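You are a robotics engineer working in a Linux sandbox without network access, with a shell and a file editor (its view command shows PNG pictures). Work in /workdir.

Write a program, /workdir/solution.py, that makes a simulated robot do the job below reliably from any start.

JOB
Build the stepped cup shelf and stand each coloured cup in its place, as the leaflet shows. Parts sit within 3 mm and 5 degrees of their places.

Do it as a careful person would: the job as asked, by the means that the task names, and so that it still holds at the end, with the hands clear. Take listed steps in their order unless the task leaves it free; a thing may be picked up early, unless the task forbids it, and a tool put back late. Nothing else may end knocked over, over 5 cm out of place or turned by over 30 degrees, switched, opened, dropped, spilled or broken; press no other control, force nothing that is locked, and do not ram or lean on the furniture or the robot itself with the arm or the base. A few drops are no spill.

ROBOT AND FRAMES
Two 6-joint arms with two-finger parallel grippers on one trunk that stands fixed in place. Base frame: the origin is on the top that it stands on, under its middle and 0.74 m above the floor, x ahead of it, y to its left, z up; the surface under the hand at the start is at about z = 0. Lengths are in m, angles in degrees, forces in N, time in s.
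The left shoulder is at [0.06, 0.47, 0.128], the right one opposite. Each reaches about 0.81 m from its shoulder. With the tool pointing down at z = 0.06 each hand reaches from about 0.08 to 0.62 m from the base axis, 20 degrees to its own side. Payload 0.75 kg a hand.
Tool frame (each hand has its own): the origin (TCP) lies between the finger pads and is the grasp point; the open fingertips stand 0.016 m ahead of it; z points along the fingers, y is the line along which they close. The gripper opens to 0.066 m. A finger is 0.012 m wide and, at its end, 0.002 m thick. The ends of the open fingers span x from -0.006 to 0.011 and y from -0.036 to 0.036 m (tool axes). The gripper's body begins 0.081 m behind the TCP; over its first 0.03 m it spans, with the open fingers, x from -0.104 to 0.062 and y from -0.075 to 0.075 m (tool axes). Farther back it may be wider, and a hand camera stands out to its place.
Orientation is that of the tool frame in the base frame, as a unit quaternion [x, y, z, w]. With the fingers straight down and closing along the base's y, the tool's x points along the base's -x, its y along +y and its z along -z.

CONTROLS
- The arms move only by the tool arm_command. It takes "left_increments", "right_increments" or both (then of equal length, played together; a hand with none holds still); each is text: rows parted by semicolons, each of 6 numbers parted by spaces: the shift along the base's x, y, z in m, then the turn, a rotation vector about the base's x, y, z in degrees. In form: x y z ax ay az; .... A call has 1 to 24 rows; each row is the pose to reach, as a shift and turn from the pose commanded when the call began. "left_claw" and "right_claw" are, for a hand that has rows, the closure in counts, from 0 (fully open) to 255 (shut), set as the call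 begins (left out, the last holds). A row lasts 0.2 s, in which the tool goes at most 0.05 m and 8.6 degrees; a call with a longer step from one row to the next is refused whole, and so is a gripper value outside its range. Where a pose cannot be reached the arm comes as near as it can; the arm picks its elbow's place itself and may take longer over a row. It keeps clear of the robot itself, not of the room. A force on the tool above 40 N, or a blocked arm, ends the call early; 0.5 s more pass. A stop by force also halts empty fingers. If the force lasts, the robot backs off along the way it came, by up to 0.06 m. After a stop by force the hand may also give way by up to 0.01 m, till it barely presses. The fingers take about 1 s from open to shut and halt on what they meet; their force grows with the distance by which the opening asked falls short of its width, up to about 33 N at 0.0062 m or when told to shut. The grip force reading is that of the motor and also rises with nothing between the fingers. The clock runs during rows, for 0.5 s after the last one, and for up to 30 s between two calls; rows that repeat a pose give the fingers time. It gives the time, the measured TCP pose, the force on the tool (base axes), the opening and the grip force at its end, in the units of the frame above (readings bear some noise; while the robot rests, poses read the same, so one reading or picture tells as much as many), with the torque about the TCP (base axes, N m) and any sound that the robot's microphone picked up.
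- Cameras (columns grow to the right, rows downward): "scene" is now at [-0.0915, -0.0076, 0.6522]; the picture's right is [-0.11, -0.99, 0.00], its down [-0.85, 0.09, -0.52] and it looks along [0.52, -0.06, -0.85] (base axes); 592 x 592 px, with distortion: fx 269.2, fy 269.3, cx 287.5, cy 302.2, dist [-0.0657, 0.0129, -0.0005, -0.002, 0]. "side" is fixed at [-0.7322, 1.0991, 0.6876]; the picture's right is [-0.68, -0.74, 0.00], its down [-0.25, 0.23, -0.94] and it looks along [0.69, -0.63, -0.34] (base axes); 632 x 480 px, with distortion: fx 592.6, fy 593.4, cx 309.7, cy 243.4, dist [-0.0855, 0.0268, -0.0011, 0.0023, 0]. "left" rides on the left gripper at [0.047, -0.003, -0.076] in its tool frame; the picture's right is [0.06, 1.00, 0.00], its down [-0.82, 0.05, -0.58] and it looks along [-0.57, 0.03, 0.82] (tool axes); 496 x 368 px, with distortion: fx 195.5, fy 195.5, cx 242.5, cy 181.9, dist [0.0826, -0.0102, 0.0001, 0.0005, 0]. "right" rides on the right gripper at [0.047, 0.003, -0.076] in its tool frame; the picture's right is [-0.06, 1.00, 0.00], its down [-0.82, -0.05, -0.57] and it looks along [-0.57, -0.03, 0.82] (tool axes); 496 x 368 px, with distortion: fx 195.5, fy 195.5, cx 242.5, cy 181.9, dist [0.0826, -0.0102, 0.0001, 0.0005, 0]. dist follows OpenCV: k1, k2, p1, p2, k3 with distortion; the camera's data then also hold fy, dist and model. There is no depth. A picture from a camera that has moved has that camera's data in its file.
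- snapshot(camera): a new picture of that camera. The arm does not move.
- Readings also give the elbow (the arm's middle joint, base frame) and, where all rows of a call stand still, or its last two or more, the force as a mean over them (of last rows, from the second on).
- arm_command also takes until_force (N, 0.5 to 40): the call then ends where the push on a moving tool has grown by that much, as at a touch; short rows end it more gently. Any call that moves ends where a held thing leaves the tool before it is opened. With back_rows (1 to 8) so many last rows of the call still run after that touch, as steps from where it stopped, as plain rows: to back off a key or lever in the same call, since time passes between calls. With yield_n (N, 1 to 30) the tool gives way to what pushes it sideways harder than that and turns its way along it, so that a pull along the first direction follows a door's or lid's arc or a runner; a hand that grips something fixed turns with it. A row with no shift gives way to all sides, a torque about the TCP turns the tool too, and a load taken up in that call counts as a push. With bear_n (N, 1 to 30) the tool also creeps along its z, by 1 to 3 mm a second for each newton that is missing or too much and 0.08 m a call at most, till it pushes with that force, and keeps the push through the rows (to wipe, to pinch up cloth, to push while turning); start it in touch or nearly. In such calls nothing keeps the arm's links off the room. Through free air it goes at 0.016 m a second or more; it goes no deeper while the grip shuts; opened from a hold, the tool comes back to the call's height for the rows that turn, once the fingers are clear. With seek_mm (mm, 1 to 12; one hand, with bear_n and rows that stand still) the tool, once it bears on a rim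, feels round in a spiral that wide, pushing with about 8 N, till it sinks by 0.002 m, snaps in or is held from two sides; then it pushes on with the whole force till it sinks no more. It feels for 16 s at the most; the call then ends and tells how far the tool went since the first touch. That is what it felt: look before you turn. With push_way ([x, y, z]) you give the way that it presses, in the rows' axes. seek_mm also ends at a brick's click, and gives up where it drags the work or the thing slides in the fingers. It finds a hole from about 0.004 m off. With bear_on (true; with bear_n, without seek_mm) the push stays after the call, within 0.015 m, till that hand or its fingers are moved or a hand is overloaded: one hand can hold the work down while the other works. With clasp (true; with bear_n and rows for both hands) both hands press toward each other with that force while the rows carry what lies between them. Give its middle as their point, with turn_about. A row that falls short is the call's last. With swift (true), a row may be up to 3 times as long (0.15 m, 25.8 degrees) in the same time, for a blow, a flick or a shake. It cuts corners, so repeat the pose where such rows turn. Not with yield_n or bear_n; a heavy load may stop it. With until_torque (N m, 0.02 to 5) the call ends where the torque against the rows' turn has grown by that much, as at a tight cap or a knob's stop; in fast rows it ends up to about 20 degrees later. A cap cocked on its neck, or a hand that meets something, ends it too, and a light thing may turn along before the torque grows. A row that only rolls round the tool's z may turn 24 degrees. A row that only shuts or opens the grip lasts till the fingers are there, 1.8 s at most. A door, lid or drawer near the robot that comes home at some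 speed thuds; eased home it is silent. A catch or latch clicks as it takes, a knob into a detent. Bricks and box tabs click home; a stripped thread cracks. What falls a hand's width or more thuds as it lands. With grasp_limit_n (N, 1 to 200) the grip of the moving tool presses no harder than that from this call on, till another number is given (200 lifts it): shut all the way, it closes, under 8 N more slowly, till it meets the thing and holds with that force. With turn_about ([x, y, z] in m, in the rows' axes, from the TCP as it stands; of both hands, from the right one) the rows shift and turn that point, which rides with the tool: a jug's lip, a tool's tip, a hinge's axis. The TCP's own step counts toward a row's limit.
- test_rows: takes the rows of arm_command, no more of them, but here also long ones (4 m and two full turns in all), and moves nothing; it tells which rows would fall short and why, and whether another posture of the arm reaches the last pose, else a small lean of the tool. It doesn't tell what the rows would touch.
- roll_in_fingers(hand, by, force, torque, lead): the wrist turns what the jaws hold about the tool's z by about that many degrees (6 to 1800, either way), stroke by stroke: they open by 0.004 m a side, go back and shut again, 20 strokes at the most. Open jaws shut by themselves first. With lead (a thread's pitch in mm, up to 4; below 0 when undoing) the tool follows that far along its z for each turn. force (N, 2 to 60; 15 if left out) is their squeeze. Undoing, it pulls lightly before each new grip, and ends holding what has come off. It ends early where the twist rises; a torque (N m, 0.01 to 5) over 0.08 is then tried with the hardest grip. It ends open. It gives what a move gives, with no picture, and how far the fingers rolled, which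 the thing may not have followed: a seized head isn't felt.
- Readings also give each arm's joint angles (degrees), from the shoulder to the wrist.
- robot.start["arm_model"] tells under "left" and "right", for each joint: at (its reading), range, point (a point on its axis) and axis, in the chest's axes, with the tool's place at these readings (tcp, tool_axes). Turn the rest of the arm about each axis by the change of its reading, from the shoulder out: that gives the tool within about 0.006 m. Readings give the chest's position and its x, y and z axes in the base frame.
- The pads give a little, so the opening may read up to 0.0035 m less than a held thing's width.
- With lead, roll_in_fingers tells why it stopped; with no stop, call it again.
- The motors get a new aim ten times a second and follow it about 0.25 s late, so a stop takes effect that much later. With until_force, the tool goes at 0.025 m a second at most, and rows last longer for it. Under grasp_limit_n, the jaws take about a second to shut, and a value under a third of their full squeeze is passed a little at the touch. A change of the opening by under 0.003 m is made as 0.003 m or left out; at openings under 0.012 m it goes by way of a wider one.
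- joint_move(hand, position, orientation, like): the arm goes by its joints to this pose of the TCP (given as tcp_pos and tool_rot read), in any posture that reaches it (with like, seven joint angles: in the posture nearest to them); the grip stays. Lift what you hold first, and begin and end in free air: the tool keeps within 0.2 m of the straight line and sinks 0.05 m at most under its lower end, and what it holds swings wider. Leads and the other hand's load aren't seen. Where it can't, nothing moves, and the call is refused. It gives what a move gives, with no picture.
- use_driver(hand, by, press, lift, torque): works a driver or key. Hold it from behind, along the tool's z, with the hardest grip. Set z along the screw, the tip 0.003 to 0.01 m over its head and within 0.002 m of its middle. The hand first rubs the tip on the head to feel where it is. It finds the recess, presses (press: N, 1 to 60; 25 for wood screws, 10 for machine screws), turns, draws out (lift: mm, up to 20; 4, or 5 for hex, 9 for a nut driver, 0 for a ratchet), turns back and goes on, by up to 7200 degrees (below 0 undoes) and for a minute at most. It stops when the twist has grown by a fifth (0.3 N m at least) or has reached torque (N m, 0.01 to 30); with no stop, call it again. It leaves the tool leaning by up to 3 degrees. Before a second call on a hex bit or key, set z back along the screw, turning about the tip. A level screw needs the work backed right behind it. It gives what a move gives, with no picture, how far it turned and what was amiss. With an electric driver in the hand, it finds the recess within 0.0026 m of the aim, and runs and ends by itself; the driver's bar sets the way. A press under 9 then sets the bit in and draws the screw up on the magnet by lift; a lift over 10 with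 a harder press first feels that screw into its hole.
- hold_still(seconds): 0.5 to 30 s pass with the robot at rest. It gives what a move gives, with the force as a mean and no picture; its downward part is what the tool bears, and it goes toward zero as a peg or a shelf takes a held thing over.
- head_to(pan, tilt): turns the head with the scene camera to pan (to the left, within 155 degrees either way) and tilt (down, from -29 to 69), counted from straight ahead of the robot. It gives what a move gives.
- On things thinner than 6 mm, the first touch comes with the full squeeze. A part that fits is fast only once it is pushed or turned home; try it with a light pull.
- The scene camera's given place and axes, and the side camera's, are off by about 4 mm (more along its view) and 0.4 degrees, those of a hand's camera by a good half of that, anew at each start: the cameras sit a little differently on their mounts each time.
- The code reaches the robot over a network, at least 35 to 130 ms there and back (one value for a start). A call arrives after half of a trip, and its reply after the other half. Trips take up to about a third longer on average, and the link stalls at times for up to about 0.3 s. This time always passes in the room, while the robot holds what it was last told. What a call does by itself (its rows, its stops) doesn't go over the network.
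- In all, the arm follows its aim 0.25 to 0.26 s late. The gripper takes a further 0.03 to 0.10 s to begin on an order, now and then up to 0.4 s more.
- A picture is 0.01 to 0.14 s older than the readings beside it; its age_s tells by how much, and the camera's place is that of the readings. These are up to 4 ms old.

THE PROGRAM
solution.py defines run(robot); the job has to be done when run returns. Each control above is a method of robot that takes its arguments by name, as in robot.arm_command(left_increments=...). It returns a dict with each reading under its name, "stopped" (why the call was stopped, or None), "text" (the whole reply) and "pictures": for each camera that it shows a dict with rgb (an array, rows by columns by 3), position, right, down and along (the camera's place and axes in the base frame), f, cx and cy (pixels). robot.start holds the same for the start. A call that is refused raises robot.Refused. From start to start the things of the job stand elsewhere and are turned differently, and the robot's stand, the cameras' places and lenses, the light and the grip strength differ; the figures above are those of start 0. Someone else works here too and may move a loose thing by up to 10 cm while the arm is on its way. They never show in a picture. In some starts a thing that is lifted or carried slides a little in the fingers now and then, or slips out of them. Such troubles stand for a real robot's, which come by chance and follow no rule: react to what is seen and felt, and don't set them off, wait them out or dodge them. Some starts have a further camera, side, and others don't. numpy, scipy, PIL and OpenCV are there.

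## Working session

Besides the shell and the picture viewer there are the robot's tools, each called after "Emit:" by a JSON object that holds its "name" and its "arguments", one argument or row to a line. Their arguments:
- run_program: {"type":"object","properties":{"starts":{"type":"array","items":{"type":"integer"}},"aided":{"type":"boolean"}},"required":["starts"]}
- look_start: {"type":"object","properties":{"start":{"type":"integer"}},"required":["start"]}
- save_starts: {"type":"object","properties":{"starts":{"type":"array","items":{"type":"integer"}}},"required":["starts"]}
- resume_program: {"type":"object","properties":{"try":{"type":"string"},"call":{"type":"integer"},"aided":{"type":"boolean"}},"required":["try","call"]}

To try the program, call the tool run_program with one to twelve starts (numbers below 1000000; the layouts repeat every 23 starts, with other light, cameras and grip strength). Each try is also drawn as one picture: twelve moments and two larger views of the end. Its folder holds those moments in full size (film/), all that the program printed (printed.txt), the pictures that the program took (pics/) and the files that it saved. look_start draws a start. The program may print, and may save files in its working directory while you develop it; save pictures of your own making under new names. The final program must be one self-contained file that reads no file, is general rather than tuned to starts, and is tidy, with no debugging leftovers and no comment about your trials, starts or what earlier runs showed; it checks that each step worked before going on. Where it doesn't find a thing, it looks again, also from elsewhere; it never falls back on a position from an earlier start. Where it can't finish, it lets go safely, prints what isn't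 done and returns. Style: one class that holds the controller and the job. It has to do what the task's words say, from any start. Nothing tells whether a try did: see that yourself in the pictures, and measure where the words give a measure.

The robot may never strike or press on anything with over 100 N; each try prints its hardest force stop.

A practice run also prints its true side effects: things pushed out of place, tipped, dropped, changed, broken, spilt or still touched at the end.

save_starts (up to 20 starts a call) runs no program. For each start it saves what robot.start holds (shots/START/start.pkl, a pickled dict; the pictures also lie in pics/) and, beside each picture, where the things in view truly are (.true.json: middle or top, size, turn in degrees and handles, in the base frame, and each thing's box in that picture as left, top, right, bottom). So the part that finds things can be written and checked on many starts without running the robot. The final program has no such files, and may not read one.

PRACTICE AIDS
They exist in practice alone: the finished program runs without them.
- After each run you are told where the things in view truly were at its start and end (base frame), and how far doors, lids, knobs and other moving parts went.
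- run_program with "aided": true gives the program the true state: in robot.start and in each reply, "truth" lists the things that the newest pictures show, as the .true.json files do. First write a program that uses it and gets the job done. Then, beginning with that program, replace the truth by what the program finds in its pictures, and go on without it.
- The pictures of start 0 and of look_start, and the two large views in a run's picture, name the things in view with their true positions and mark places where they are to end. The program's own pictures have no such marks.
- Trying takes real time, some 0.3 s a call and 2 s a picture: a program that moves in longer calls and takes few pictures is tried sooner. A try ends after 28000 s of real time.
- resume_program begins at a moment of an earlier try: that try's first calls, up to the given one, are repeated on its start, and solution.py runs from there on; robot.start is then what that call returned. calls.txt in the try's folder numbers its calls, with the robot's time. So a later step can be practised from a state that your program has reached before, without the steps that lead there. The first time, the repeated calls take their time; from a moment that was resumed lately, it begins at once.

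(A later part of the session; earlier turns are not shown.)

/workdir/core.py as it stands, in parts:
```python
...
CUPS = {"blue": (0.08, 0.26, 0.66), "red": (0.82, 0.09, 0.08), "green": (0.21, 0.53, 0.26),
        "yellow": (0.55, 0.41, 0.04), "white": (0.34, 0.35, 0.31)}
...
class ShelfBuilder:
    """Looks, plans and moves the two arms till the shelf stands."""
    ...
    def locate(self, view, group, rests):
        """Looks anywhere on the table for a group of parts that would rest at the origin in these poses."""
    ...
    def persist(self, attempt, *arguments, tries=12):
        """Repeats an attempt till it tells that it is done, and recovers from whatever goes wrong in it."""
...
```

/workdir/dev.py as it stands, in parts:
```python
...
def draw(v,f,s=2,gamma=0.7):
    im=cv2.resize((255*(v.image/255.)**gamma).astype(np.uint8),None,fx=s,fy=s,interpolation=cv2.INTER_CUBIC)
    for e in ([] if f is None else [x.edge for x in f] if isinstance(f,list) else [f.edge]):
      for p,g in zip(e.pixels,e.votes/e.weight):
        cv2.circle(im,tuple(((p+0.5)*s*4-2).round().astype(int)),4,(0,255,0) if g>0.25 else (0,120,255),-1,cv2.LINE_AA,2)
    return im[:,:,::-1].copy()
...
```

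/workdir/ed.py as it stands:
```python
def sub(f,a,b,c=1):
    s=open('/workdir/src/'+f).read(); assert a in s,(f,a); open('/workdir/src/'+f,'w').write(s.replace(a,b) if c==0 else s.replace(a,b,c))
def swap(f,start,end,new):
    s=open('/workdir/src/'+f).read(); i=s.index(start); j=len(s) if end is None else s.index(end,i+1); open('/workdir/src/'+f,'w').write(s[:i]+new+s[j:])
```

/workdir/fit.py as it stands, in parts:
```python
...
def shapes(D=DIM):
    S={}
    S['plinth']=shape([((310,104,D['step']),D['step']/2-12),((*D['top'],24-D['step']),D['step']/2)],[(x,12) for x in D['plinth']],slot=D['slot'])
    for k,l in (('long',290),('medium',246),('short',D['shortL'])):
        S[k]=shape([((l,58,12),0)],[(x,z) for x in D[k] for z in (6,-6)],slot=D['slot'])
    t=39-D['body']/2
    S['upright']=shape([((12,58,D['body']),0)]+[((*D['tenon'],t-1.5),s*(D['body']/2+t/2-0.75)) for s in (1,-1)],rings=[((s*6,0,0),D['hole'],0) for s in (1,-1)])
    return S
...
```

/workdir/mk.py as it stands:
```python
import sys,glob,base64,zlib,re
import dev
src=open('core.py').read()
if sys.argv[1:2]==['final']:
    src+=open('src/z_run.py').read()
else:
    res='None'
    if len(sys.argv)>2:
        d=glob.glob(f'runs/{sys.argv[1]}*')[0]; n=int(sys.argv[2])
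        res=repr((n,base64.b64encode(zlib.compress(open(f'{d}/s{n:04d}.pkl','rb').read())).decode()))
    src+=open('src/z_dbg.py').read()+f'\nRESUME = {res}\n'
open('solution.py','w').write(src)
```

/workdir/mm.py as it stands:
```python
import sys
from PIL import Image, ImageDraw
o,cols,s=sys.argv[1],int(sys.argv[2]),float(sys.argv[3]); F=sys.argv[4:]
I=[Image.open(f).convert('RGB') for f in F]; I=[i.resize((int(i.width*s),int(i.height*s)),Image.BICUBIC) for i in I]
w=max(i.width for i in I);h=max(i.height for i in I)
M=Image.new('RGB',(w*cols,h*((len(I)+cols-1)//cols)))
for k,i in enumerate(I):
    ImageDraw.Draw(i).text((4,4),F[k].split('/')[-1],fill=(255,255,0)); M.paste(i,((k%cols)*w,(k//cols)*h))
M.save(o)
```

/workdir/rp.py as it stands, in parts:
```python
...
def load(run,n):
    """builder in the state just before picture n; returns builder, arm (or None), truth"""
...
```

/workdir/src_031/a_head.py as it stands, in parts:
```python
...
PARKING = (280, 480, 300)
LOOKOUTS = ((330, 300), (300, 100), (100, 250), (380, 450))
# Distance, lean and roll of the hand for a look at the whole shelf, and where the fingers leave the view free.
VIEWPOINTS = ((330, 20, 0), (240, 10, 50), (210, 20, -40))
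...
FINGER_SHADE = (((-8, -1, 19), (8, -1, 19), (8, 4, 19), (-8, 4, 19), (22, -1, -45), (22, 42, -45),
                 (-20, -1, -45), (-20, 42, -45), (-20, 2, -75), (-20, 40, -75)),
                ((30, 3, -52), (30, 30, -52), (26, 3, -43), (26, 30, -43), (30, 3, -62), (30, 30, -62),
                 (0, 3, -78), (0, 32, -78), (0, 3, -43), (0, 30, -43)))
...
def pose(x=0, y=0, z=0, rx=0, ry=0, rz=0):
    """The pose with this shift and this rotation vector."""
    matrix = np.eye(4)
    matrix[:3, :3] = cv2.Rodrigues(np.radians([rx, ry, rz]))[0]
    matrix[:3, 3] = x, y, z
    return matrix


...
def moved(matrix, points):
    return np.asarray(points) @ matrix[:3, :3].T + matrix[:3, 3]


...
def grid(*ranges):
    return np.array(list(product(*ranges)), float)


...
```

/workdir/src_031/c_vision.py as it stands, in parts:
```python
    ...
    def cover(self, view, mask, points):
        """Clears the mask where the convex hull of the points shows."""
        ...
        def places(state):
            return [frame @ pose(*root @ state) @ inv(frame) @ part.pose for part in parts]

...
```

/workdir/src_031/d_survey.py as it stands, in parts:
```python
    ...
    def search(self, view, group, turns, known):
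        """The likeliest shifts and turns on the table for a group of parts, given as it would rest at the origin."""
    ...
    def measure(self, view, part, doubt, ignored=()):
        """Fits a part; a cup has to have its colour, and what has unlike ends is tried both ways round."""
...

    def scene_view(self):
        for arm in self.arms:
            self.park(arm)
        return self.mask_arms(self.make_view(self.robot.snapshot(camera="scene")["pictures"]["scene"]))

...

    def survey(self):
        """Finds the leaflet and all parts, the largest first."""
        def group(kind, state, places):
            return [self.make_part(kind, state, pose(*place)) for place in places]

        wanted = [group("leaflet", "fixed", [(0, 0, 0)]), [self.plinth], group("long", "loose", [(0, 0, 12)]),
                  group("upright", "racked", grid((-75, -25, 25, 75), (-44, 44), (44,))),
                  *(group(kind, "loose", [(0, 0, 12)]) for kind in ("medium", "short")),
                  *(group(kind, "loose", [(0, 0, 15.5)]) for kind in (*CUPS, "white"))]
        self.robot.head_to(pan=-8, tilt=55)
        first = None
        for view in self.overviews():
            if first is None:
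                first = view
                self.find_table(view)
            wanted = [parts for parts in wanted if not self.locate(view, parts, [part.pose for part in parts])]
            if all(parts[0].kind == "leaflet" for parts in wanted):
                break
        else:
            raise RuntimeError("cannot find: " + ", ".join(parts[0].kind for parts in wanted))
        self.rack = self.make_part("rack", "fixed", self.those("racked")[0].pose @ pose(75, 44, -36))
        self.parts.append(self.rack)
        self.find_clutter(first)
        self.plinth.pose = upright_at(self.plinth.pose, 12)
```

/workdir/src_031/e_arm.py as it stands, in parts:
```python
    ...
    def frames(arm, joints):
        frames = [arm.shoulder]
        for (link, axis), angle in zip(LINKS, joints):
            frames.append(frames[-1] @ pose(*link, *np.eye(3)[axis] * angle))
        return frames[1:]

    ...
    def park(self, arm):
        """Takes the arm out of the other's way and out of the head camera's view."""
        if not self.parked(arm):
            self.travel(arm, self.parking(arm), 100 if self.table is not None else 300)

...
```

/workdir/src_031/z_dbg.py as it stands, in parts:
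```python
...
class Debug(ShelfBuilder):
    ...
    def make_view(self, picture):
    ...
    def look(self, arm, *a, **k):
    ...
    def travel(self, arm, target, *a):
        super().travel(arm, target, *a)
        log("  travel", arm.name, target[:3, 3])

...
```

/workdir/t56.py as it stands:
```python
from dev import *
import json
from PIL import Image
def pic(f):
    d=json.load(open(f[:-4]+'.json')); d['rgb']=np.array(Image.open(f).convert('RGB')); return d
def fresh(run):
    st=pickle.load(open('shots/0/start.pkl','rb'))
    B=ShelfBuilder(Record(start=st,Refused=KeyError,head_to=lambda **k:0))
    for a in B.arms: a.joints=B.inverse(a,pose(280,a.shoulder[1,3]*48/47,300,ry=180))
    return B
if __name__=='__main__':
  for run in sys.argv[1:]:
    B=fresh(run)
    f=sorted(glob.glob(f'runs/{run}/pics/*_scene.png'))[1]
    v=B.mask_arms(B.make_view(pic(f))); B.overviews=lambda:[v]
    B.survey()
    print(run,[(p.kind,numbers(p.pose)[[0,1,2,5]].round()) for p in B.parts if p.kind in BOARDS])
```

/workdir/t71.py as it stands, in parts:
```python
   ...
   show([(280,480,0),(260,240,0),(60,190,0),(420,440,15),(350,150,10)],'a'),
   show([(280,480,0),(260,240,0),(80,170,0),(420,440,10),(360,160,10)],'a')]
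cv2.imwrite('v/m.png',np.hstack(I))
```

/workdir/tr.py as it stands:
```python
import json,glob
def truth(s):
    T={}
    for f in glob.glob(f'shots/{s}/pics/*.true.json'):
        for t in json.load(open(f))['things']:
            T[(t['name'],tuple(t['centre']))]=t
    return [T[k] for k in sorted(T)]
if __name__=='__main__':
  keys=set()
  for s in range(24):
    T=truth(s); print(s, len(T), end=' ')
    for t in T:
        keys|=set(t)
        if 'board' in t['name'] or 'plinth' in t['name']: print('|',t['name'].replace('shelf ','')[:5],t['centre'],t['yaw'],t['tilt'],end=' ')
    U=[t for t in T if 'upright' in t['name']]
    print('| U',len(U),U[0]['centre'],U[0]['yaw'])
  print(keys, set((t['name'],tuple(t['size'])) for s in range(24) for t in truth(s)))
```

View /workdir/v/m.png

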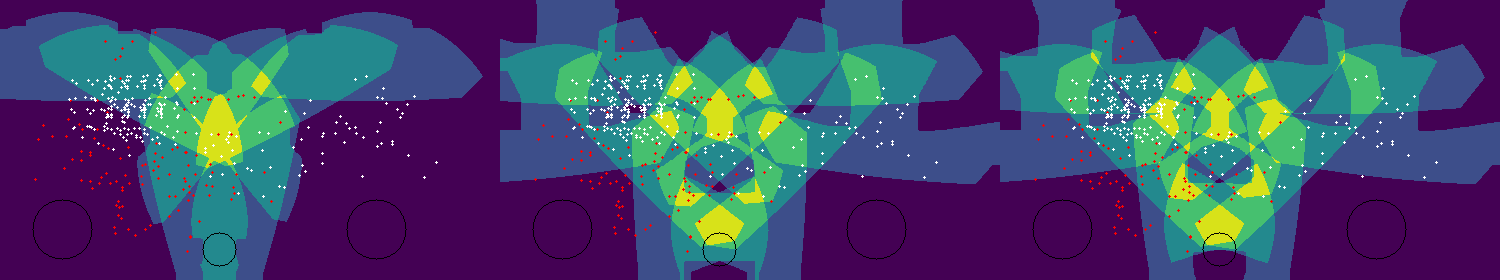

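```bash
cd /workdir && export OMP_NUM_THREADS=1 OPENBLAS_NUM_THREADS=1 && cat > e1.py <<'E'
from ed import *
sub('a_head.py','LOOKOUTS = ((330, 300), (300, 100), (100, 250), (380, 450))\n',
'''# From where the table is searched: the head's pans, then the hands' places and leans.
PANS = (-8, 25, -40)
LOOKOUTS = ((280, 480, 0), (250, 250, 0), (70, 245, 0), (130, 130, 0), (370, 170, 10), (420, 420, 15))
''')
swap('d_survey.py','    def scene_view(self):','    def survey(self):','''    def scene_view(self, pan):
        """A picture from the head, with the arms out of the way and masked."""
        self.robot.head_to(pan=pan, tilt=55)
        for arm in self.arms:
            self.park(arm)
        return self.mask_arms(self.make_view(self.robot.snapshot(camera="scene")["pictures"]["scene"]))

    def mask_arms(self, view):
        for arm in self.arms:
            joints = [frame[:3, 3] for frame in self.frames(arm, arm.joints)]
            for start, end in zip(joints[1:], joints[2:]):
                self.cover(view, view.free, np.vstack([point + grid(*[(-30, 30)] * 3) for point in (start, end)]))
        return view

    def overviews(self):
        """Pictures of the table: from the head, then from the hands at several places."""
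        yield from map(self.scene_view, PANS)
        for arm, (x, aside, lean) in product(self.arms, LOOKOUTS):
            y = aside * np.sign(arm.shoulder[1, 3])
            outward = np.degrees(np.arctan2(y - arm.shoulder[1, 3], x - arm.shoulder[0, 3]))
            self.travel(arm, pose(x, y, 310, rz=outward) @ pose(ry=180 - lean))
            yield self.look(arm)

''')
sub('d_survey.py','''        self.robot.head_to(pan=-8, tilt=55)
        first = None''','''        first = None''')
E
python3 e1.py && sed -i 's/show(\[(280,480,0),(260,240,0),(80,170,0),(420,440,10),(360,160,10)\]/show(LOOKOUTS/' t71.py && python3 t71.py && cat src/z_dbg.py
```

```text
330 300 25 slack 45
300 100 25 slack 41
100 250 25 slack 39
380 450 25 slack 45
280 480 0 slack 16
260 240 0 slack 17
60 190 0 slack 17
420 440 15 slack 34
350 150 10 slack 24
280 480 0 slack 16
250 250 0 slack 17
70 245 0 slack 16
130 130 0 slack 16
370 170 10 slack 24
420 420 15 slack 34


# ---------------------------------------------------------------- DEBUG
import sys, pickle, time, base64, zlib, traceback
np.set_printoptions(precision=1, suppress=True, linewidth=220)
LOG = open("log.txt", "w")


class Spy:
    def __init__(s, robot, count):
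        s.r, s.start, s.Refused, s.n, s.last, s.truth, s.pics, s.calls = robot, robot.start, robot.Refused, count, robot.start, robot.start.get("truth"), 0, []

    def __getattr__(s, name):
        def call(**k):
            try:
                r = getattr(s.r, name)(**k)
            except s.r.Refused as e:
                s.n += 1
                log("REFUSED", name, e)
                raise
            s.n += 1
            s.calls.append((s.n, name, k, {a: b for a, b in r.items() if a not in ("pictures", "text")}))
            if "left_tcp_pos" in r: s.last = r
            if name == "snapshot": s.truth = r.get("truth"); s.picture = r["pictures"][k["camera"]]
            if r.get("stopped") or "sound" in r: log("STOP", name, r.get("stopped"), r.get("sound"))
            elif name in ("arm_command", "test_rows"):
                for line in r["text"].split("\n"):
                    if any(w in line for w in ("short", "commanded", "reach", "sound", "thud")) and (name == "arm_command" or "body" in line): log("TEXT", name, line[:200])
            return r
        return call


def log(*a):
    print(f"[{SPY.n} {SPY.last.get('t', 0):.0f}]", *a, file=LOG, flush=True)


class Debug(ShelfBuilder):
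    fits = []

    def fit(self, view, parts, *a):
        r = super().fit(view, parts, *a)
        if not hasattr(view, "fits"): view.fits = []
        view.fits.append(r)
        if view is getattr(self, "lastview", None) and r.count and sys._getframe(2).f_code.co_name not in ("slots", "locate", "tried") and sys._getframe(3).f_code.co_name != "locate" and sys._getframe(4).f_code.co_name != "locate" and len(view.fits) < 12:
            log("   fit", parts[0].kind, len(parts), "m%.2f n%.0f" % (r.match, r.count), "" if r.edge is None else numbers(inv(parts[0].pose) @ r.places[0]))
        return r

    def flush(self):
        view = getattr(self, "lastview", None)
        if view is not None:
            im = cv2.resize((255 * (view.image / 255.) ** 0.7).astype(np.uint8), None, fx=2, fy=2, interpolation=cv2.INTER_CUBIC)
            for f in getattr(view, "fits", []):
                if f.edge is not None:
                    for p, g in zip(f.edge.pixels, f.edge.votes / f.edge.weight):
                        cv2.circle(im, tuple(((p + 0.5) * 8 - 2).round().astype(int)), 4, (0, 255, 0) if g > 0.25 else (0, 120, 255), -1, cv2.LINE_AA, 2)
            cv2.putText(im, str(view.number), (5, 25), 0, 0.9, (255, 0, 255), 2)
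            cv2.imwrite(f"o{view.number:04d}.jpg", im[:, :, ::-1], [cv2.IMWRITE_JPEG_QUALITY, 88])
        self.lastview = None

    def state(self):
        return {k: v for k, v in self.__dict__.items() if k not in ("robot", "shapes", "lastview", "mishaps", "trouble")}

    def make_view(self, picture):
        self.flush()
        view = super().make_view(picture)
        view.number = SPY.n
        if hasattr(self, "covariance"):
            self.lastview = view
            small = {k: v for k, v in self.state().items() if k not in ("table", "bare", "clutter")}
            pickle.dump((picture, small, SPY.truth), open(f"p{SPY.n:04d}.pkl", "wb"))
        return view

    def look(self, arm, *a, **k):
        view = super().look(arm, *a, **k)
        log("  look", arm.name, "shelf", getattr(view, "shelf_seen", None), "off", arm.offsets, "w%.1f" % arm.width)
        T = [t for t in SPY.truth or [] if "plinth" in t["name"]]
        if T:
            P = pose(*np.multiply(T[0]["centre"], 1000), rz=T[0]["yaw"])
            if P[:2, 0] @ self.plinth.pose[:2, 0] < 0: P = P @ pose(rz=180)
            log("   plinth true-est", numbers(inv(self.plinth.pose) @ P)[[0, 1, 2, 5]])
        if arm.held and SPY.truth:
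            t = min(SPY.truth, key=lambda t: norm(np.multiply(t["centre"], 1000) - arm.held.pose[:3, 3]))
            log("   held true-est", inv(self.plinth.pose)[:3, :3] @ (np.multiply(t["centre"], 1000) - arm.held.pose[:3, 3]), "yaw %.0f/%.1f tilt %s/%.1f" % (t["yaw"], heading(arm.held.pose), t["tilt"], np.degrees(np.arccos(min(1, abs(arm.held.pose[2, 2]))))))
        return view

    def travel(self, arm, target, *a):
        super().travel(arm, target, *a)
        log("  travel", arm.name, target[:3, 3])

    def settle(self, arm, target, *a):
        n = SPY.n
        try:
            super().settle(arm, target, *a)
        finally:
            log("  settle", SPY.n - n, np.array(self.miss(arm, target)))

    def follow(self, arm, stops, *a):
        super().follow(arm, stops, *a)
        if a: log("  follow", len(stops), "miss", np.array(self.miss(arm, stops[-1])), "F", np.array(SPY.last[arm.name + "_contact_force"]))

    def claw(self, arm, *a):
        super().claw(arm, *a)
        log("  claw", a, "w%.1f" % arm.width, "f", SPY.last[arm.name + "_grasp_force"])

    def pick(self, plan):
        log("PICK", plan.part.kind, plan.arm.name, "lean", plan.lean, "cost %.2f" % plan.cost, plan.part.pose[:3, 3])
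        return super().pick(plan)

    def put(self, arm, *a):
        log("PUT", arm.held.kind, "" if arm.spot is None else arm.spot[:3, 3])
        return super().put(arm, *a)

    def take_back(self, arm):
        log("TAKE BACK", arm.held.kind)
        return super().take_back(arm)

    def let_go(self, arm):
        part = arm.held
        super().let_go(arm)
        r = self.lastview.fits[-1] if getattr(self.lastview, "fits", None) else None
        if arm.spot is None: log("SITS", part.kind, part.state == "built", None if not r or not r.count else np.r_[(inv(self.plinth.pose @ self.seat(part.step)) @ r.places[0])[:3, 3], np.degrees(r.places[0][:2, 2])])

    def inspect(self, arm, part):
        r = super().inspect(arm, part)
        log("  inspect", part.kind, np.array(r))
        return r

    def locate(self, view, group, *a):
        r = super().locate(view, group, *a)
        log("  locate", group[0].kind, r, group[0].pose[:3, 3])
        return r

    def recover(self):
        log("RECOVER")
        try:
            super().recover()
        except RuntimeError as e:
            log("TROUBLE in recover", e)
            print(f"[{SPY.n}] recover", str(e)[:70])
            raise

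    def persist(self, attempt, *arguments, **k):
        def logged(*a):
            self.flush()
            if attempt.__name__ == "build_in" and any(part.step == a[0] for part in self.those("built")): return True
            log("=====", attempt.__name__, *[getattr(x, "name", x) for x in a], "cpu %.0f" % time.process_time())
            pickle.dump((self.state(), attempt.__name__, a), open(f"s{SPY.n:04d}.pkl", "wb"))
            try:
                return attempt(*a)
            except Exception as e:
                log("TROUBLE", e)
                if not isinstance(e, RuntimeError): log(traceback.format_exc()); print("BUG", repr(e))
                print(f"[{SPY.n}]", attempt.__name__[:5], *[getattr(x, "name", x) for x in a], str(e).replace("the ", "").replace("arm did not get there: stopped in", "")[:70])
                raise
        return super().persist(logged, *arguments, **k)


def check(T, b):
    P = [t for t in T if "plinth" in t["name"]]
    if not P: return
    P = pose(*np.multiply(P[0]["centre"], 1000), rz=P[0]["yaw"])
    if P[:2, 0] @ b.plinth.pose[:2, 0] < 0: P = P @ pose(rz=180)
    seats = np.array([b.seat(i)[:3, 3] for i in range(len(STEPS))])
    def errs(P): return [(t, min((moved(inv(P), np.multiply(t["centre"], 1000)) - s for s in seats), key=norm)) for t in T if "plinth" not in t["name"]]
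    P = min((P @ pose(rz=a) for a in np.arange(-.5, .51, .1)), key=lambda P: sum(min(norm(e), 3) ** 2 for t, e in errs(P) if "cup" not in t["name"]))
    log("CHECK", *(f"{t['name'].split()[1][:3]}{e}t{t['tilt']}" for t, e in errs(P)))
    print("worst cup %.1f wood %.1f" % tuple(max([0] + [norm(e) for t, e in errs(P) if ("cup" in t["name"]) == c]) for c in (True, False)), "tilt", max(t["tilt"] for t in T), "built", len(b.those("built")) - 1)


def run(robot):
    global SPY
    SPY = Spy(robot, 0)
    b = Debug(SPY)
    try:
        b.work()
    except Exception:
        log(traceback.format_exc()); print("FAILED", traceback.format_exc()[-150:])
    if SPY.truth is not None:
        SPY.snapshot(camera="scene")
        check(SPY.truth, b)
    b.flush()
    log("FINAL", b.plinth.pose[:3, 3], heading(b.plinth.pose))
    log("END cpu %.0f" % time.process_time())
    print("calls", SPY.n, "t", SPY.last.get("t"))
    pickle.dump(SPY.calls, open("calls.pkl", "wb"))
```

View /workdir/v/m.png

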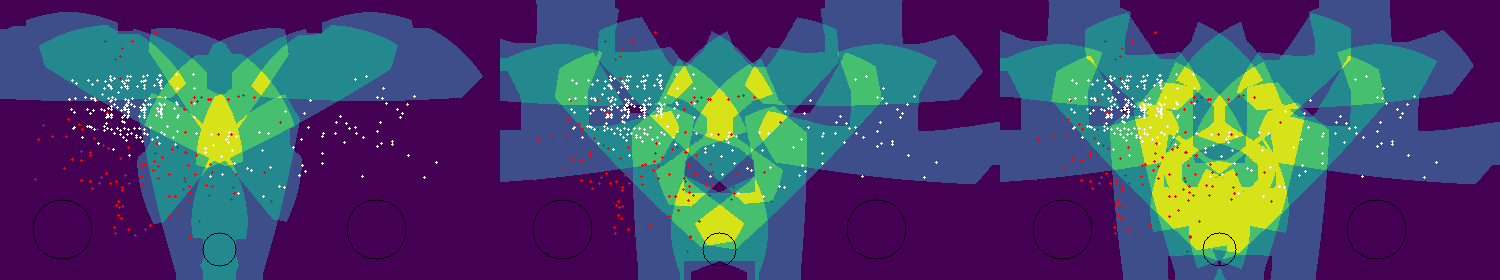

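```bash
cd /workdir && export OMP_NUM_THREADS=1 OPENBLAS_NUM_THREADS=1 && python3 mk.py final && cp solution.py /tmp/final_candidate.py && cp core.py solution.py && cat >> solution.py <<'E'


def run(robot):
    import copy
    b = ShelfBuilder(robot)
    b.survey()
    for arm in b.arms[::-1]:
        b.persist(b.calibrate, arm)
    for i, view in enumerate(b.overviews()):
        out = []
        for part in [p for p in b.parts if p.state == "loose"]:
            old, parts = part.pose, list(b.parts)
            ok = b.locate(view, [part], [pose(z=b.shapes[part.kind].height / 2)])
            if ok:
                out.append("%s%.0f" % (part.kind[0] if part.kind in CUPS else part.kind[0].upper(), norm((part.pose - old)[:2, 3])))
            part.pose, b.parts = old, parts
        print(i, *out, end=" | ")
    for arm in b.arms:
        b.park(arm)
E
```

```text
(no output)
```

Emit:
{"name": "run_program", "arguments": {
  "starts": [151,158,159,160]
}}

```text
start 151: the program ran to its end; ended at 261 s after 62 calls; force stops 0; side effects: none; picture: runs/033_start151/film.png
truly, at the start (base frame, m): shelf plinth middle [0.236, -0.097, 0.012], turned -2.0 degrees; shelf upright middle [0.336, 0.411, 0.044], turned -111.0 degrees; shelf upright middle [0.318, 0.364, 0.044], turned -111.0 degrees; shelf upright middle [0.3, 0.317, 0.044], turned -111.0 degrees; glazed cup middle [0.512, 0.298, 0.015], turned -130.0 degrees; glazed cup middle [0.038, 0.086, 0.015], turned 178.0 degrees; long shelf board middle [0.338, -0.31, 0.018], turned 1.0 degrees; shelf upright middle [0.282, 0.271, 0.044], turned -111.0 degrees; shelf upright middle [0.418, 0.379, 0.044], turned -111.0 degrees; shelf upright middle [0.4, 0.332, 0.044], turned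 -111.0 degrees; glazed cup middle [0.301, 0.141, 0.015], turned 8.0 degrees; glazed cup middle [0.193, 0.039, 0.015], turned 174.0 degrees; medium shelf board middle [0.452, -0.488, 0.006], turned -102.0 degrees; shelf upright middle [0.382, 0.286, 0.044], turned -111.0 degrees; shelf upright middle [0.364, 0.239, 0.044], turned -111.0 degrees; glazed cup middle [0.043, 0.252, 0.015], turned 179.0 degrees
truly, at the end (base frame, m): shelf plinth middle [0.236, -0.097, 0.012], turned -2.0 degrees; shelf upright middle [0.336, 0.411, 0.044], turned -111.0 degrees; shelf upright middle [0.318, 0.364, 0.044], turned -111.0 degrees; shelf upright middle [0.3, 0.317, 0.044], turned -111.0 degrees; glazed cup middle [0.512, 0.298, 0.015], turned -130.0 degrees; glazed cup middle [0.038, 0.086, 0.015], turned 178.0 degrees; long shelf board middle [0.338, -0.31, 0.018], turned 1.0 degrees; shelf upright middle [0.282, 0.271, 0.044], turned -111.0 degrees; shelf upright middle [0.418, 0.379, 0.044], turned -111.0 degrees; shelf upright middle [0.4, 0.332, 0.044], turned -111.0 degrees; glazed cup middle [0.301, 0.141, 0.015], turned 8.0 degrees; glazed cup middle [0.193, 0.039, 0.015], turned 174.0 degrees; medium shelf board middle [0.452, -0.488, 0.006], turned -102.0 degrees; shelf upright middle [0.382, 0.286, 0.044], turned -111.0 degrees; shelf upright middle [0.364, 0.239, 0.044], turned -111.0 degrees; glazed cup middle [0.043, 0.252, 0.015], turned 179.0 degrees
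0 L2 M6 S6 b0 r0 g7 y0 w0 | 1 L3 M4 S4 b7 r5 g8 y3 w4 w0 | 2 L8 M12 S9 r3 g5 y4 w2 | 3 y8 w17 | 4 M31 y3 w6 | 5 L15 M20 S12 r9 g1 w8 | 6 L9 M12 S6 g3 y5 w7 | 7 S5 b16 y4 | 8 b19 | 9 L8 M6 S9 | 10 L5 M9 S5 b14 w9 | 11 L5 S6 r10 g4 y11 w4 | 12 S3 r9 g4 y10 | 13 g7 y12 | 14 M8 |

start 158: the program ran to its end; ended at 256 s after 60 calls; force stops 0; side effects: none; picture: runs/033_start158/film.png
truly, at the start (base frame, m): shelf plinth middle [0.352, -0.029, 0.012], turned -90.0 degrees; shelf upright middle [0.396, 0.325, 0.044], turned -90.0 degrees; shelf upright middle [0.396, 0.275, 0.044], turned -90.0 degrees; shelf upright middle [0.396, 0.225, 0.044], turned -90.0 degrees; glazed cup middle [0.254, 0.026, 0.015], turned 89.0 degrees; glazed cup middle [0.293, 0.413, 0.015], turned 130.0 degrees; long shelf board middle [0.19, -0.179, 0.006], turned 85.0 degrees; shelf upright middle [0.396, 0.175, 0.044], turned -90.0 degrees; shelf upright middle [0.484, 0.325, 0.044], turned -90.0 degrees; shelf upright middle [0.484, 0.275, 0.044], turned -90.0 degrees; glazed cup middle [0.188, 0.02, 0.015], turned 1.0 degrees; glazed cup middle [0.444, 0.066, 0.015], turned -81.0 degrees; medium shelf board middle [0.482, -0.492, 0.006], turned -135.0 degrees; shelf upright middle [0.484, 0.225, 0.044], turned -90.0 degrees; shelf upright middle [0.484, 0.175, 0.044], turned -90.0 degrees; glazed cup middle [0.133, 0.308, 0.015], turned -7.0 degrees
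truly, at the end (base frame, m): shelf plinth middle [0.352, -0.029, 0.012], turned -90.0 degrees; shelf upright middle [0.396, 0.325, 0.044], turned -90.0 degrees; shelf upright middle [0.396, 0.275, 0.044], turned -90.0 degrees; shelf upright middle [0.396, 0.225, 0.044], turned -90.0 degrees; glazed cup middle [0.254, 0.026, 0.015], turned 89.0 degrees; glazed cup middle [0.293, 0.413, 0.015], turned 130.0 degrees; long shelf board middle [0.19, -0.179, 0.006], turned 85.0 degrees; shelf upright middle [0.396, 0.175, 0.044], turned -90.0 degrees; shelf upright middle [0.484, 0.325, 0.044], turned -90.0 degrees; shelf upright middle [0.484, 0.275, 0.044], turned -90.0 degrees; glazed cup middle [0.188, 0.02, 0.015], turned 1.0 degrees; glazed cup middle [0.444, 0.066, 0.015], turned -81.0 degrees; medium shelf board middle [0.482, -0.492, 0.006], turned -135.0 degrees; shelf upright middle [0.484, 0.225, 0.044], turned -90.0 degrees; shelf upright middle [0.484, 0.175, 0.044], turned -90.0 degrees; glazed cup middle [0.133, 0.308, 0.015], turned -7.0 degrees
0 L12 M7 S0 b8 r0 g0 y9 w0 w0 | 1 L10 M8 S4 b6 r3 g3 y7 w4 w6 | 2 L13 M3 S4 b9 r3 g4 y9 w1 | 3 w7 w11 | 4 M29 S49 g6 w7 | 5 L6 S12 r10 y6 w7 | 6 L7 M13 S7 b4 g4 y4 | 7 L3 S197 b2 g5 y2 | 8 g9 | 9 M10 S11 | 10 L7 M13 S10 g6 | 11 L10 S14 b10 r6 y5 | 12 L9 S11 b4 r6 y3 w11 w8 | 13 b1 y0 | 14 M12 |

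start 159: the program ran to its end; ended at 259 s after 60 calls; force stops 0; side effects: none; picture: runs/033_start159/film.png
truly, at the start (base frame, m): shelf plinth middle [0.348, 0.069, 0.012], turned -90.0 degrees; shelf upright middle [0.42, 0.445, 0.044], turned -92.0 degrees; shelf upright middle [0.419, 0.395, 0.044], turned -92.0 degrees; shelf upright middle [0.417, 0.345, 0.044], turned -92.0 degrees; glazed cup middle [0.282, 0.386, 0.015], turned 133.0 degrees; glazed cup middle [0.204, 0.31, 0.015], turned -62.0 degrees; long shelf board middle [0.408, -0.254, 0.018], turned -4.0 degrees; shelf upright middle [0.416, 0.295, 0.044], turned -92.0 degrees; shelf upright middle [0.508, 0.442, 0.044], turned -92.0 degrees; shelf upright middle [0.506, 0.392, 0.044], turned -92.0 degrees; glazed cup middle [0.211, 0.553, 0.015], turned 115.0 degrees; glazed cup middle [0.458, -0.058, 0.015], turned 100.0 degrees; medium shelf board middle [0.52, -0.441, 0.006], turned -11.0 degrees; shelf upright middle [0.505, 0.342, 0.044], turned -92.0 degrees; shelf upright middle [0.504, 0.292, 0.044], turned -92.0 degrees; glazed cup middle [0.273, 0.296, 0.015], turned 92.0 degrees
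truly, at the end (base frame, m): shelf plinth middle [0.348, 0.069, 0.012], turned -90.0 degrees; shelf upright middle [0.42, 0.445, 0.044], turned -92.0 degrees; shelf upright middle [0.419, 0.395, 0.044], turned -92.0 degrees; shelf upright middle [0.417, 0.345, 0.044], turned -92.0 degrees; glazed cup middle [0.282, 0.386, 0.015], turned 133.0 degrees; glazed cup middle [0.204, 0.31, 0.015], turned -62.0 degrees; long shelf board middle [0.408, -0.254, 0.018], turned -4.0 degrees; shelf upright middle [0.416, 0.295, 0.044], turned -92.0 degrees; shelf upright middle [0.508, 0.442, 0.044], turned -92.0 degrees; shelf upright middle [0.506, 0.392, 0.044], turned -92.0 degrees; glazed cup middle [0.211, 0.553, 0.015], turned 115.0 degrees; glazed cup middle [0.458, -0.058, 0.015], turned 100.0 degrees; medium shelf board middle [0.52, -0.441, 0.006], turned -11.0 degrees; shelf upright middle [0.505, 0.342, 0.044], turned -92.0 degrees; shelf upright middle [0.504, 0.292, 0.044], turned -92.0 degrees; glazed cup middle [0.273, 0.296, 0.015], turned 92.0 degrees
0 L4 M5 S6 b0 r0 g0 y0 w7 w0 | 1 L6 M5 S5 b4 r1 g0 y6 w7 w3 | 2 L2 M5 S6 r3 g0 w8 w2 | 3 b11 r12 y11 w12 | 4 M19 b6 g7 w2 w8 | 5 S5 r8 w3 w7 | 6 L15 M10 S4 w2 | 7 S6 g7 | 8 | 9 L12 M4 S267 | 10 L4 M5 S601 g1 | 11 L38 S6 r6 y3 w12 | 12 L8 S5 b10 r4 y3 w9 w8 | 13 L4 M513 S2 g4 w5 | 14 L4 M6 g6 |

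start 160: the program ran to its end; ended at 264 s after 61 calls; force stops 0; side effects: none; picture: runs/033_start160/film.png
truly, at the start (base frame, m): shelf plinth middle [0.351, -0.121, 0.012], turned -91.0 degrees; shelf upright middle [0.396, 0.225, 0.044], turned -90.0 degrees; shelf upright middle [0.396, 0.175, 0.044], turned -90.0 degrees; shelf upright middle [0.396, 0.125, 0.044], turned -90.0 degrees; glazed cup middle [0.197, 0.326, 0.015], turned 48.0 degrees; glazed cup middle [0.41, 0.335, 0.015], turned -46.0 degrees; long shelf board middle [0.223, -0.24, 0.006], turned 97.0 degrees; shelf upright middle [0.396, 0.075, 0.044], turned -90.0 degrees; shelf upright middle [0.484, 0.225, 0.044], turned -90.0 degrees; shelf upright middle [0.484, 0.175, 0.044], turned -90.0 degrees; glazed cup middle [0.168, -0.045, 0.015], turned 25.0 degrees; glazed cup middle [0.224, 0.073, 0.015], turned 17.0 degrees; medium shelf board middle [0.459, -0.586, 0.006], turned 89.0 degrees; shelf upright middle [0.484, 0.125, 0.044], turned -90.0 degrees; shelf upright middle [0.484, 0.075, 0.044], turned -90.0 degrees; glazed cup middle [0.275, 0.17, 0.015], turned -101.0 degrees
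truly, at the end (base frame, m): shelf plinth middle [0.351, -0.121, 0.012], turned -91.0 degrees; shelf upright middle [0.396, 0.225, 0.044], turned -90.0 degrees; shelf upright middle [0.396, 0.175, 0.044], turned -90.0 degrees; shelf upright middle [0.396, 0.125, 0.044], turned -90.0 degrees; glazed cup middle [0.197, 0.326, 0.015], turned 48.0 degrees; glazed cup middle [0.41, 0.335, 0.015], turned -46.0 degrees; long shelf board middle [0.223, -0.24, 0.006], turned 97.0 degrees; shelf upright middle [0.396, 0.075, 0.044], turned -90.0 degrees; shelf upright middle [0.484, 0.225, 0.044], turned -90.0 degrees; shelf upright middle [0.484, 0.175, 0.044], turned -90.0 degrees; glazed cup middle [0.168, -0.045, 0.015], turned 25.0 degrees; glazed cup middle [0.224, 0.073, 0.015], turned 17.0 degrees; medium shelf board middle [0.459, -0.586, 0.006], turned 89.0 degrees; shelf upright middle [0.484, 0.125, 0.044], turned -90.0 degrees; shelf upright middle [0.484, 0.075, 0.044], turned -90.0 degrees; glazed cup middle [0.275, 0.17, 0.015], turned -101.0 degrees
0 L3 M5 S5 b0 r0 g0 y7 w0 w0 | 1 L5 M131 S1 b3 r4 g2 y10 w3 w4 | 2 L4 M9 S8 b2 r1 g3 y9 w3 | 3 r1 w426 w252 | 4 M128 S13 b5 r3 w3 w6 | 5 L13 M17 b7 r5 y6 w5 | 6 L8 M24 S15 r7 g7 y3 w6 | 7 L4 M503 S335 y5 | 8 w2 | 9 L6 S15 | 10 L5 M128 S17 | 11 r10 g12 y4 w11 w13 | 12 L4 b10 r10 g11 y3 w10 w13 | 13 r10 g10 | 14 M16 S15 |
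```

```bash
cd /workdir && ls runs/033_start160/pics | grep png | tr '\n' ' '; P=runs/033_start160/pics; python3 mm.py v/m.png 3 1 $(ls $P/*_scene.png | tail -3) 
```

```text
000_left.png 000_right.png 000_scene.png 000_side.png 009_scene.png 013_right.png 016_right.png 020_right.png 027_left.png 031_left.png 035_left.png 040_scene.png 043_scene.png 046_scene.png 049_left.png 053_left.png 056_left.png 059_left.png 062_left.png 065_left.png 069_right.png 073_right.png 076_right.png 079_right.png 081_right.png 084_right.png 
```

View /workdir/v/m.png

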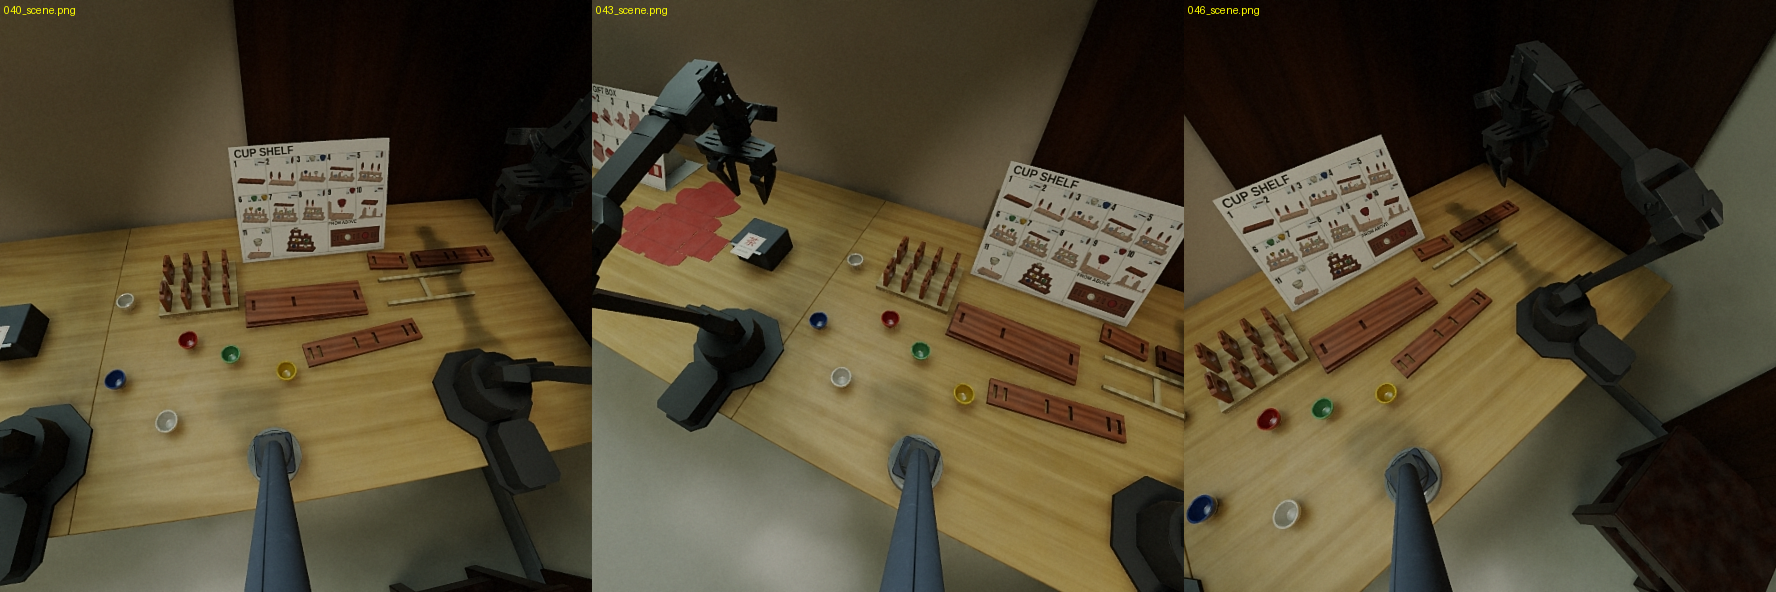

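```bash
cd /workdir && export OMP_NUM_THREADS=1 OPENBLAS_NUM_THREADS=1 && cat > t72.py <<'E'
from t56 import *
def handview(B,f):
    name='left' if 'left' in f else 'right'
    arm=B.arms[name=='right']; v=B.make_view(pic(f)); T=v.eye@inv(arm.mount)
    for piece,side in product(FINGER_SHADE,(1,-1)):
        B.cover(v,v.free,moved(T,np.add(piece,(0,33,0))*(1,side,1)))
    return v
if __name__=='__main__':
    run='033_start160'; B=fresh(run)
    F=sorted(glob.glob(f'runs/{run}/pics/*_scene.png'))
    v=B.mask_arms(B.make_view(pic(F[1]))); B.overviews=lambda:[v]; B.survey()
    I=[]
    for f in (F[3],f'runs/{run}/pics/049_left.png'):
        v=B.mask_arms(B.make_view(pic(f))) if 'scene' in f else handview(B,f)
        known=[p for p in B.parts if p.kind!='white']; B.parts=known
        R=[]
        for score,place in B.search(v,[Record(kind='white',pose=pose(z=15.5))],(0,),known):
            r=B.measure(v,Record(kind='white',pose=place@pose(z=15.5)),(5,5,3,.4,.4,3)); R.append(r)
            print(f[-14:],place[:2,3],'score %.2f match %.2f n %d'%(score,r.match,r.count))
        I.append(draw(v,R,2))
    cv2.imwrite('v/m.png',I[1])
E
python3 t72.py
```

```text
/043_scene.png [411. 342.] score 0.59 match 0.37 n 6
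/043_scene.png [ 93. 210.] score 0.58 match 0.48 n 6
/043_scene.png [339. 621.] score 0.51 match 0.13 n 4
/043_scene.png [417. 621.] score 0.56 match 0.17 n 5
s/049_left.png [306. 582.] score 0.55 match 0.20 n 8
s/049_left.png [393. 579.] score 0.57 match 0.17 n 6
s/049_left.png [276. 618.] score 0.46 match 0.14 n 9
s/049_left.png [387. 579.] score 0.47 match 0.08 n 6
```

View /workdir/v/m.png

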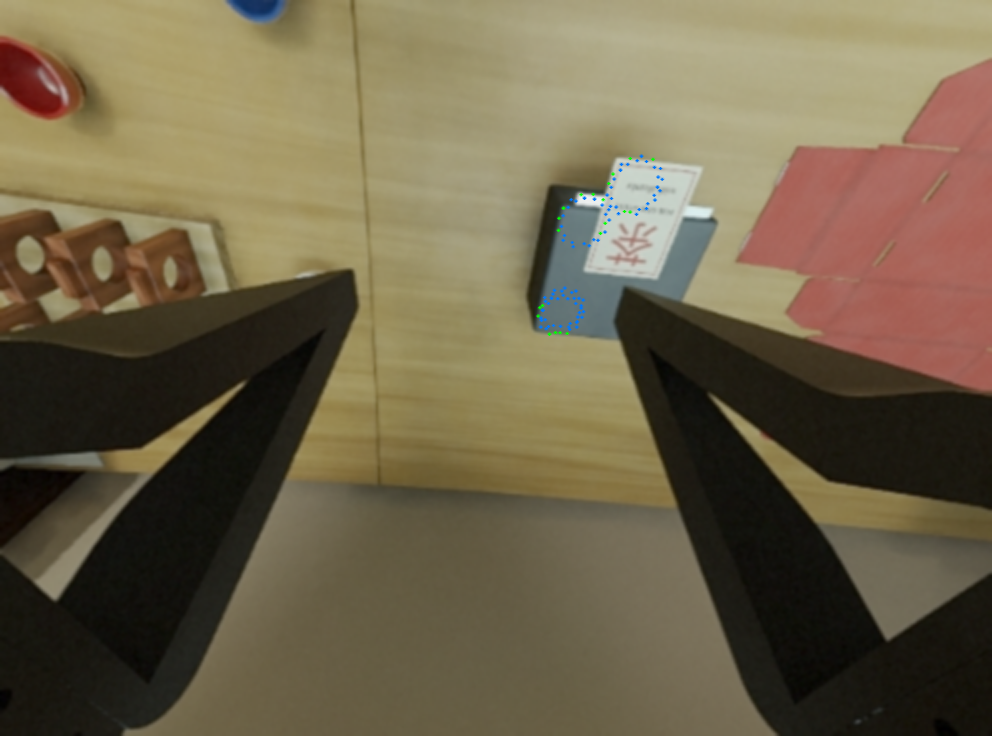

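```bash
cd /workdir && export OMP_NUM_THREADS=1 OPENBLAS_NUM_THREADS=1 && cat > t73.py <<'E'
from t72 import *
runs=sorted(glob.glob('runs/0[23]*'))
runs=[r for r in runs if int(r[5:8])>=27][int(sys.argv[1])::2]
out=[]
for d in runs:
    run=d[5:]; B=fresh(run)
    F=sorted(glob.glob(f'runs/{run}/pics/*_scene.png'))
    if len(F)<2: continue
    v=B.mask_arms(B.make_view(pic(F[1]))); B.overviews=lambda:[v]
    rec=[]
    loc=B.locate
    def locate(view,group,rests):
        cands=[]; srch=B.search; meas=B.measure; rf=B.refit
        def s(*a):
            r=srch(*a); cands.extend([[x[0]] for x in r]); return r
        B.search=s
        k=[0]
        def m(*a):
            r=meas(*a); cands[k[0]]+= [r.match, r.count, r.places[0][:2,3] if r.count else None]; k[0]+=1; return r
        if len(group)==1: B.measure=m
        ok=loc(view,group,rests); B.search=srch; B.measure=meas
        if len(group)==1: rec.append((group[0].kind,ok,group[0].pose[:2,3].copy(),cands))
        return ok
    B.locate=locate
    try: B.survey()
    except RuntimeError as e: print(run,e)
    out.append((run,rec))
pickle.dump(out,open(f'/tmp/st{sys.argv[1]}.pkl','wb'))
E
(timeout 560 python3 t73.py 0 & timeout 560 python3 t73.py 1; wait); cat > t74.py <<'E'
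from dev import *
R=sum((pickle.load(open(f'/tmp/st{i}.pkl','rb')) for i in (0,1)),[])
from collections import defaultdict
T,Fa=defaultdict(list),defaultdict(list)
for run,rec in R:
    found=[(k,p) for k,ok,p,c in rec if ok]
    for k,ok,p,c in rec:
        for x in c:
            if len(x)<4 or x[3] is None: continue
            if ok and norm(x[3]-p)<1: T[k].append((x[1],x[0],run))
            elif not any(norm(x[3]-q)<30 for kk,q in found): Fa[k].append((x[1],x[0],run))
print(len(R))
for k in T:
    t=sorted(T[k]); f=sorted(Fa[k],reverse=True)
    print(k,len(t),'true',[(round(a,2),round(float(b),2),r[-3:]) for a,b,r in t[:5]],'med %.2f'%t[len(t)//2][0]); print('    false',len(f),[(round(a,2),round(float(b),2),r[-3:]) for a,b,r in f[:4]])
E
python3 t74.py | sed 's/np.float64//g'
```

```text
032_start151 cannot find: white
033_start151 cannot find: white
76
leaflet 86 true [((0.75), 0.48, '147'), ((0.75), 0.45, '102'), ((0.76), 0.48, '148'), ((0.76), 0.48, 't61'), ((0.77), 0.41, '131')] med 0.79
    false 5 [((0.15), 0.48, 't59'), ((0.15), 0.4, 't63'), ((0.08), 0.44, '139'), ((0.05), 0.43, '131')]
plinth 95 true [((0.51), 0.81, '109'), ((0.51), 0.8, '131'), ((0.52), 0.78, '154'), ((0.52), 0.88, '129'), ((0.52), 0.88, 't60')] med 0.58
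    false 0 []
long 81 true [((0.43), 0.78, '119'), ((0.5), 0.83, '159'), ((0.5), 0.74, '130'), ((0.52), 0.71, '176'), ((0.52), 0.81, '136')] med 0.61
    false 6 [((0.28), 0.49, '105'), ((0.27), 0.68, 't68'), ((0.24), 0.5, '105'), ((0.22), 0.48, 't59')]
medium 92 true [((0.39), 0.79, '112'), ((0.41), 0.8, '155'), ((0.41), 0.78, '145'), ((0.43), 0.79, '120'), ((0.43), 0.8, '101')] med 0.57
    false 9 [((0.34), 0.69, '137'), ((0.33), 0.67, '160'), ((0.31), 0.67, '114'), ((0.28), 0.67, 't68')]
short 76 true [((0.34), 0.81, '150'), ((0.35), 0.8, '120'), ((0.38), 0.83, '111'), ((0.38), 0.79, '143'), ((0.38), 0.85, '157')] med 0.50
    false 0 []
blue 76 true [((0.34), 0.53, '111'), ((0.37), 0.57, 't67'), ((0.37), 0.54, '134'), ((0.37), 0.52, '123'), ((0.4), 0.56, '103')] med 0.48
    false 0 []
red 76 true [((0.38), 0.5, '144'), ((0.39), 0.52, '133'), ((0.39), 0.55, '126'), ((0.4), 0.58, '149'), ((0.4), 0.53, '136')] med 0.45
    false 0 []
green 76 true [((0.35), 0.5, '121'), ((0.37), 0.55, '123'), ((0.4), 0.6, 't66'), ((0.41), 0.54, '144'), ((0.41), 0.59, 't60')] med 0.49
    false 0 []
yellow 76 true [((0.26), 0.53, '159'), ((0.33), 0.51, '142'), ((0.34), 0.55, '111'), ((0.34), 0.63, 't62'), ((0.35), 0.64, '131')] med 0.40
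    false 0 []
white 150 true [((0.26), 0.54, '107'), ((0.27), 0.66, '129'), ((0.27), 0.49, '107'), ((0.28), 0.51, '111'), ((0.28), 0.54, '107')] med 0.41
    false 184 [((0.17), 0.56, '114'), ((0.17), 0.56, '114'), ((0.16), 0.24, '151'), ((0.16), 0.24, '151')]
```

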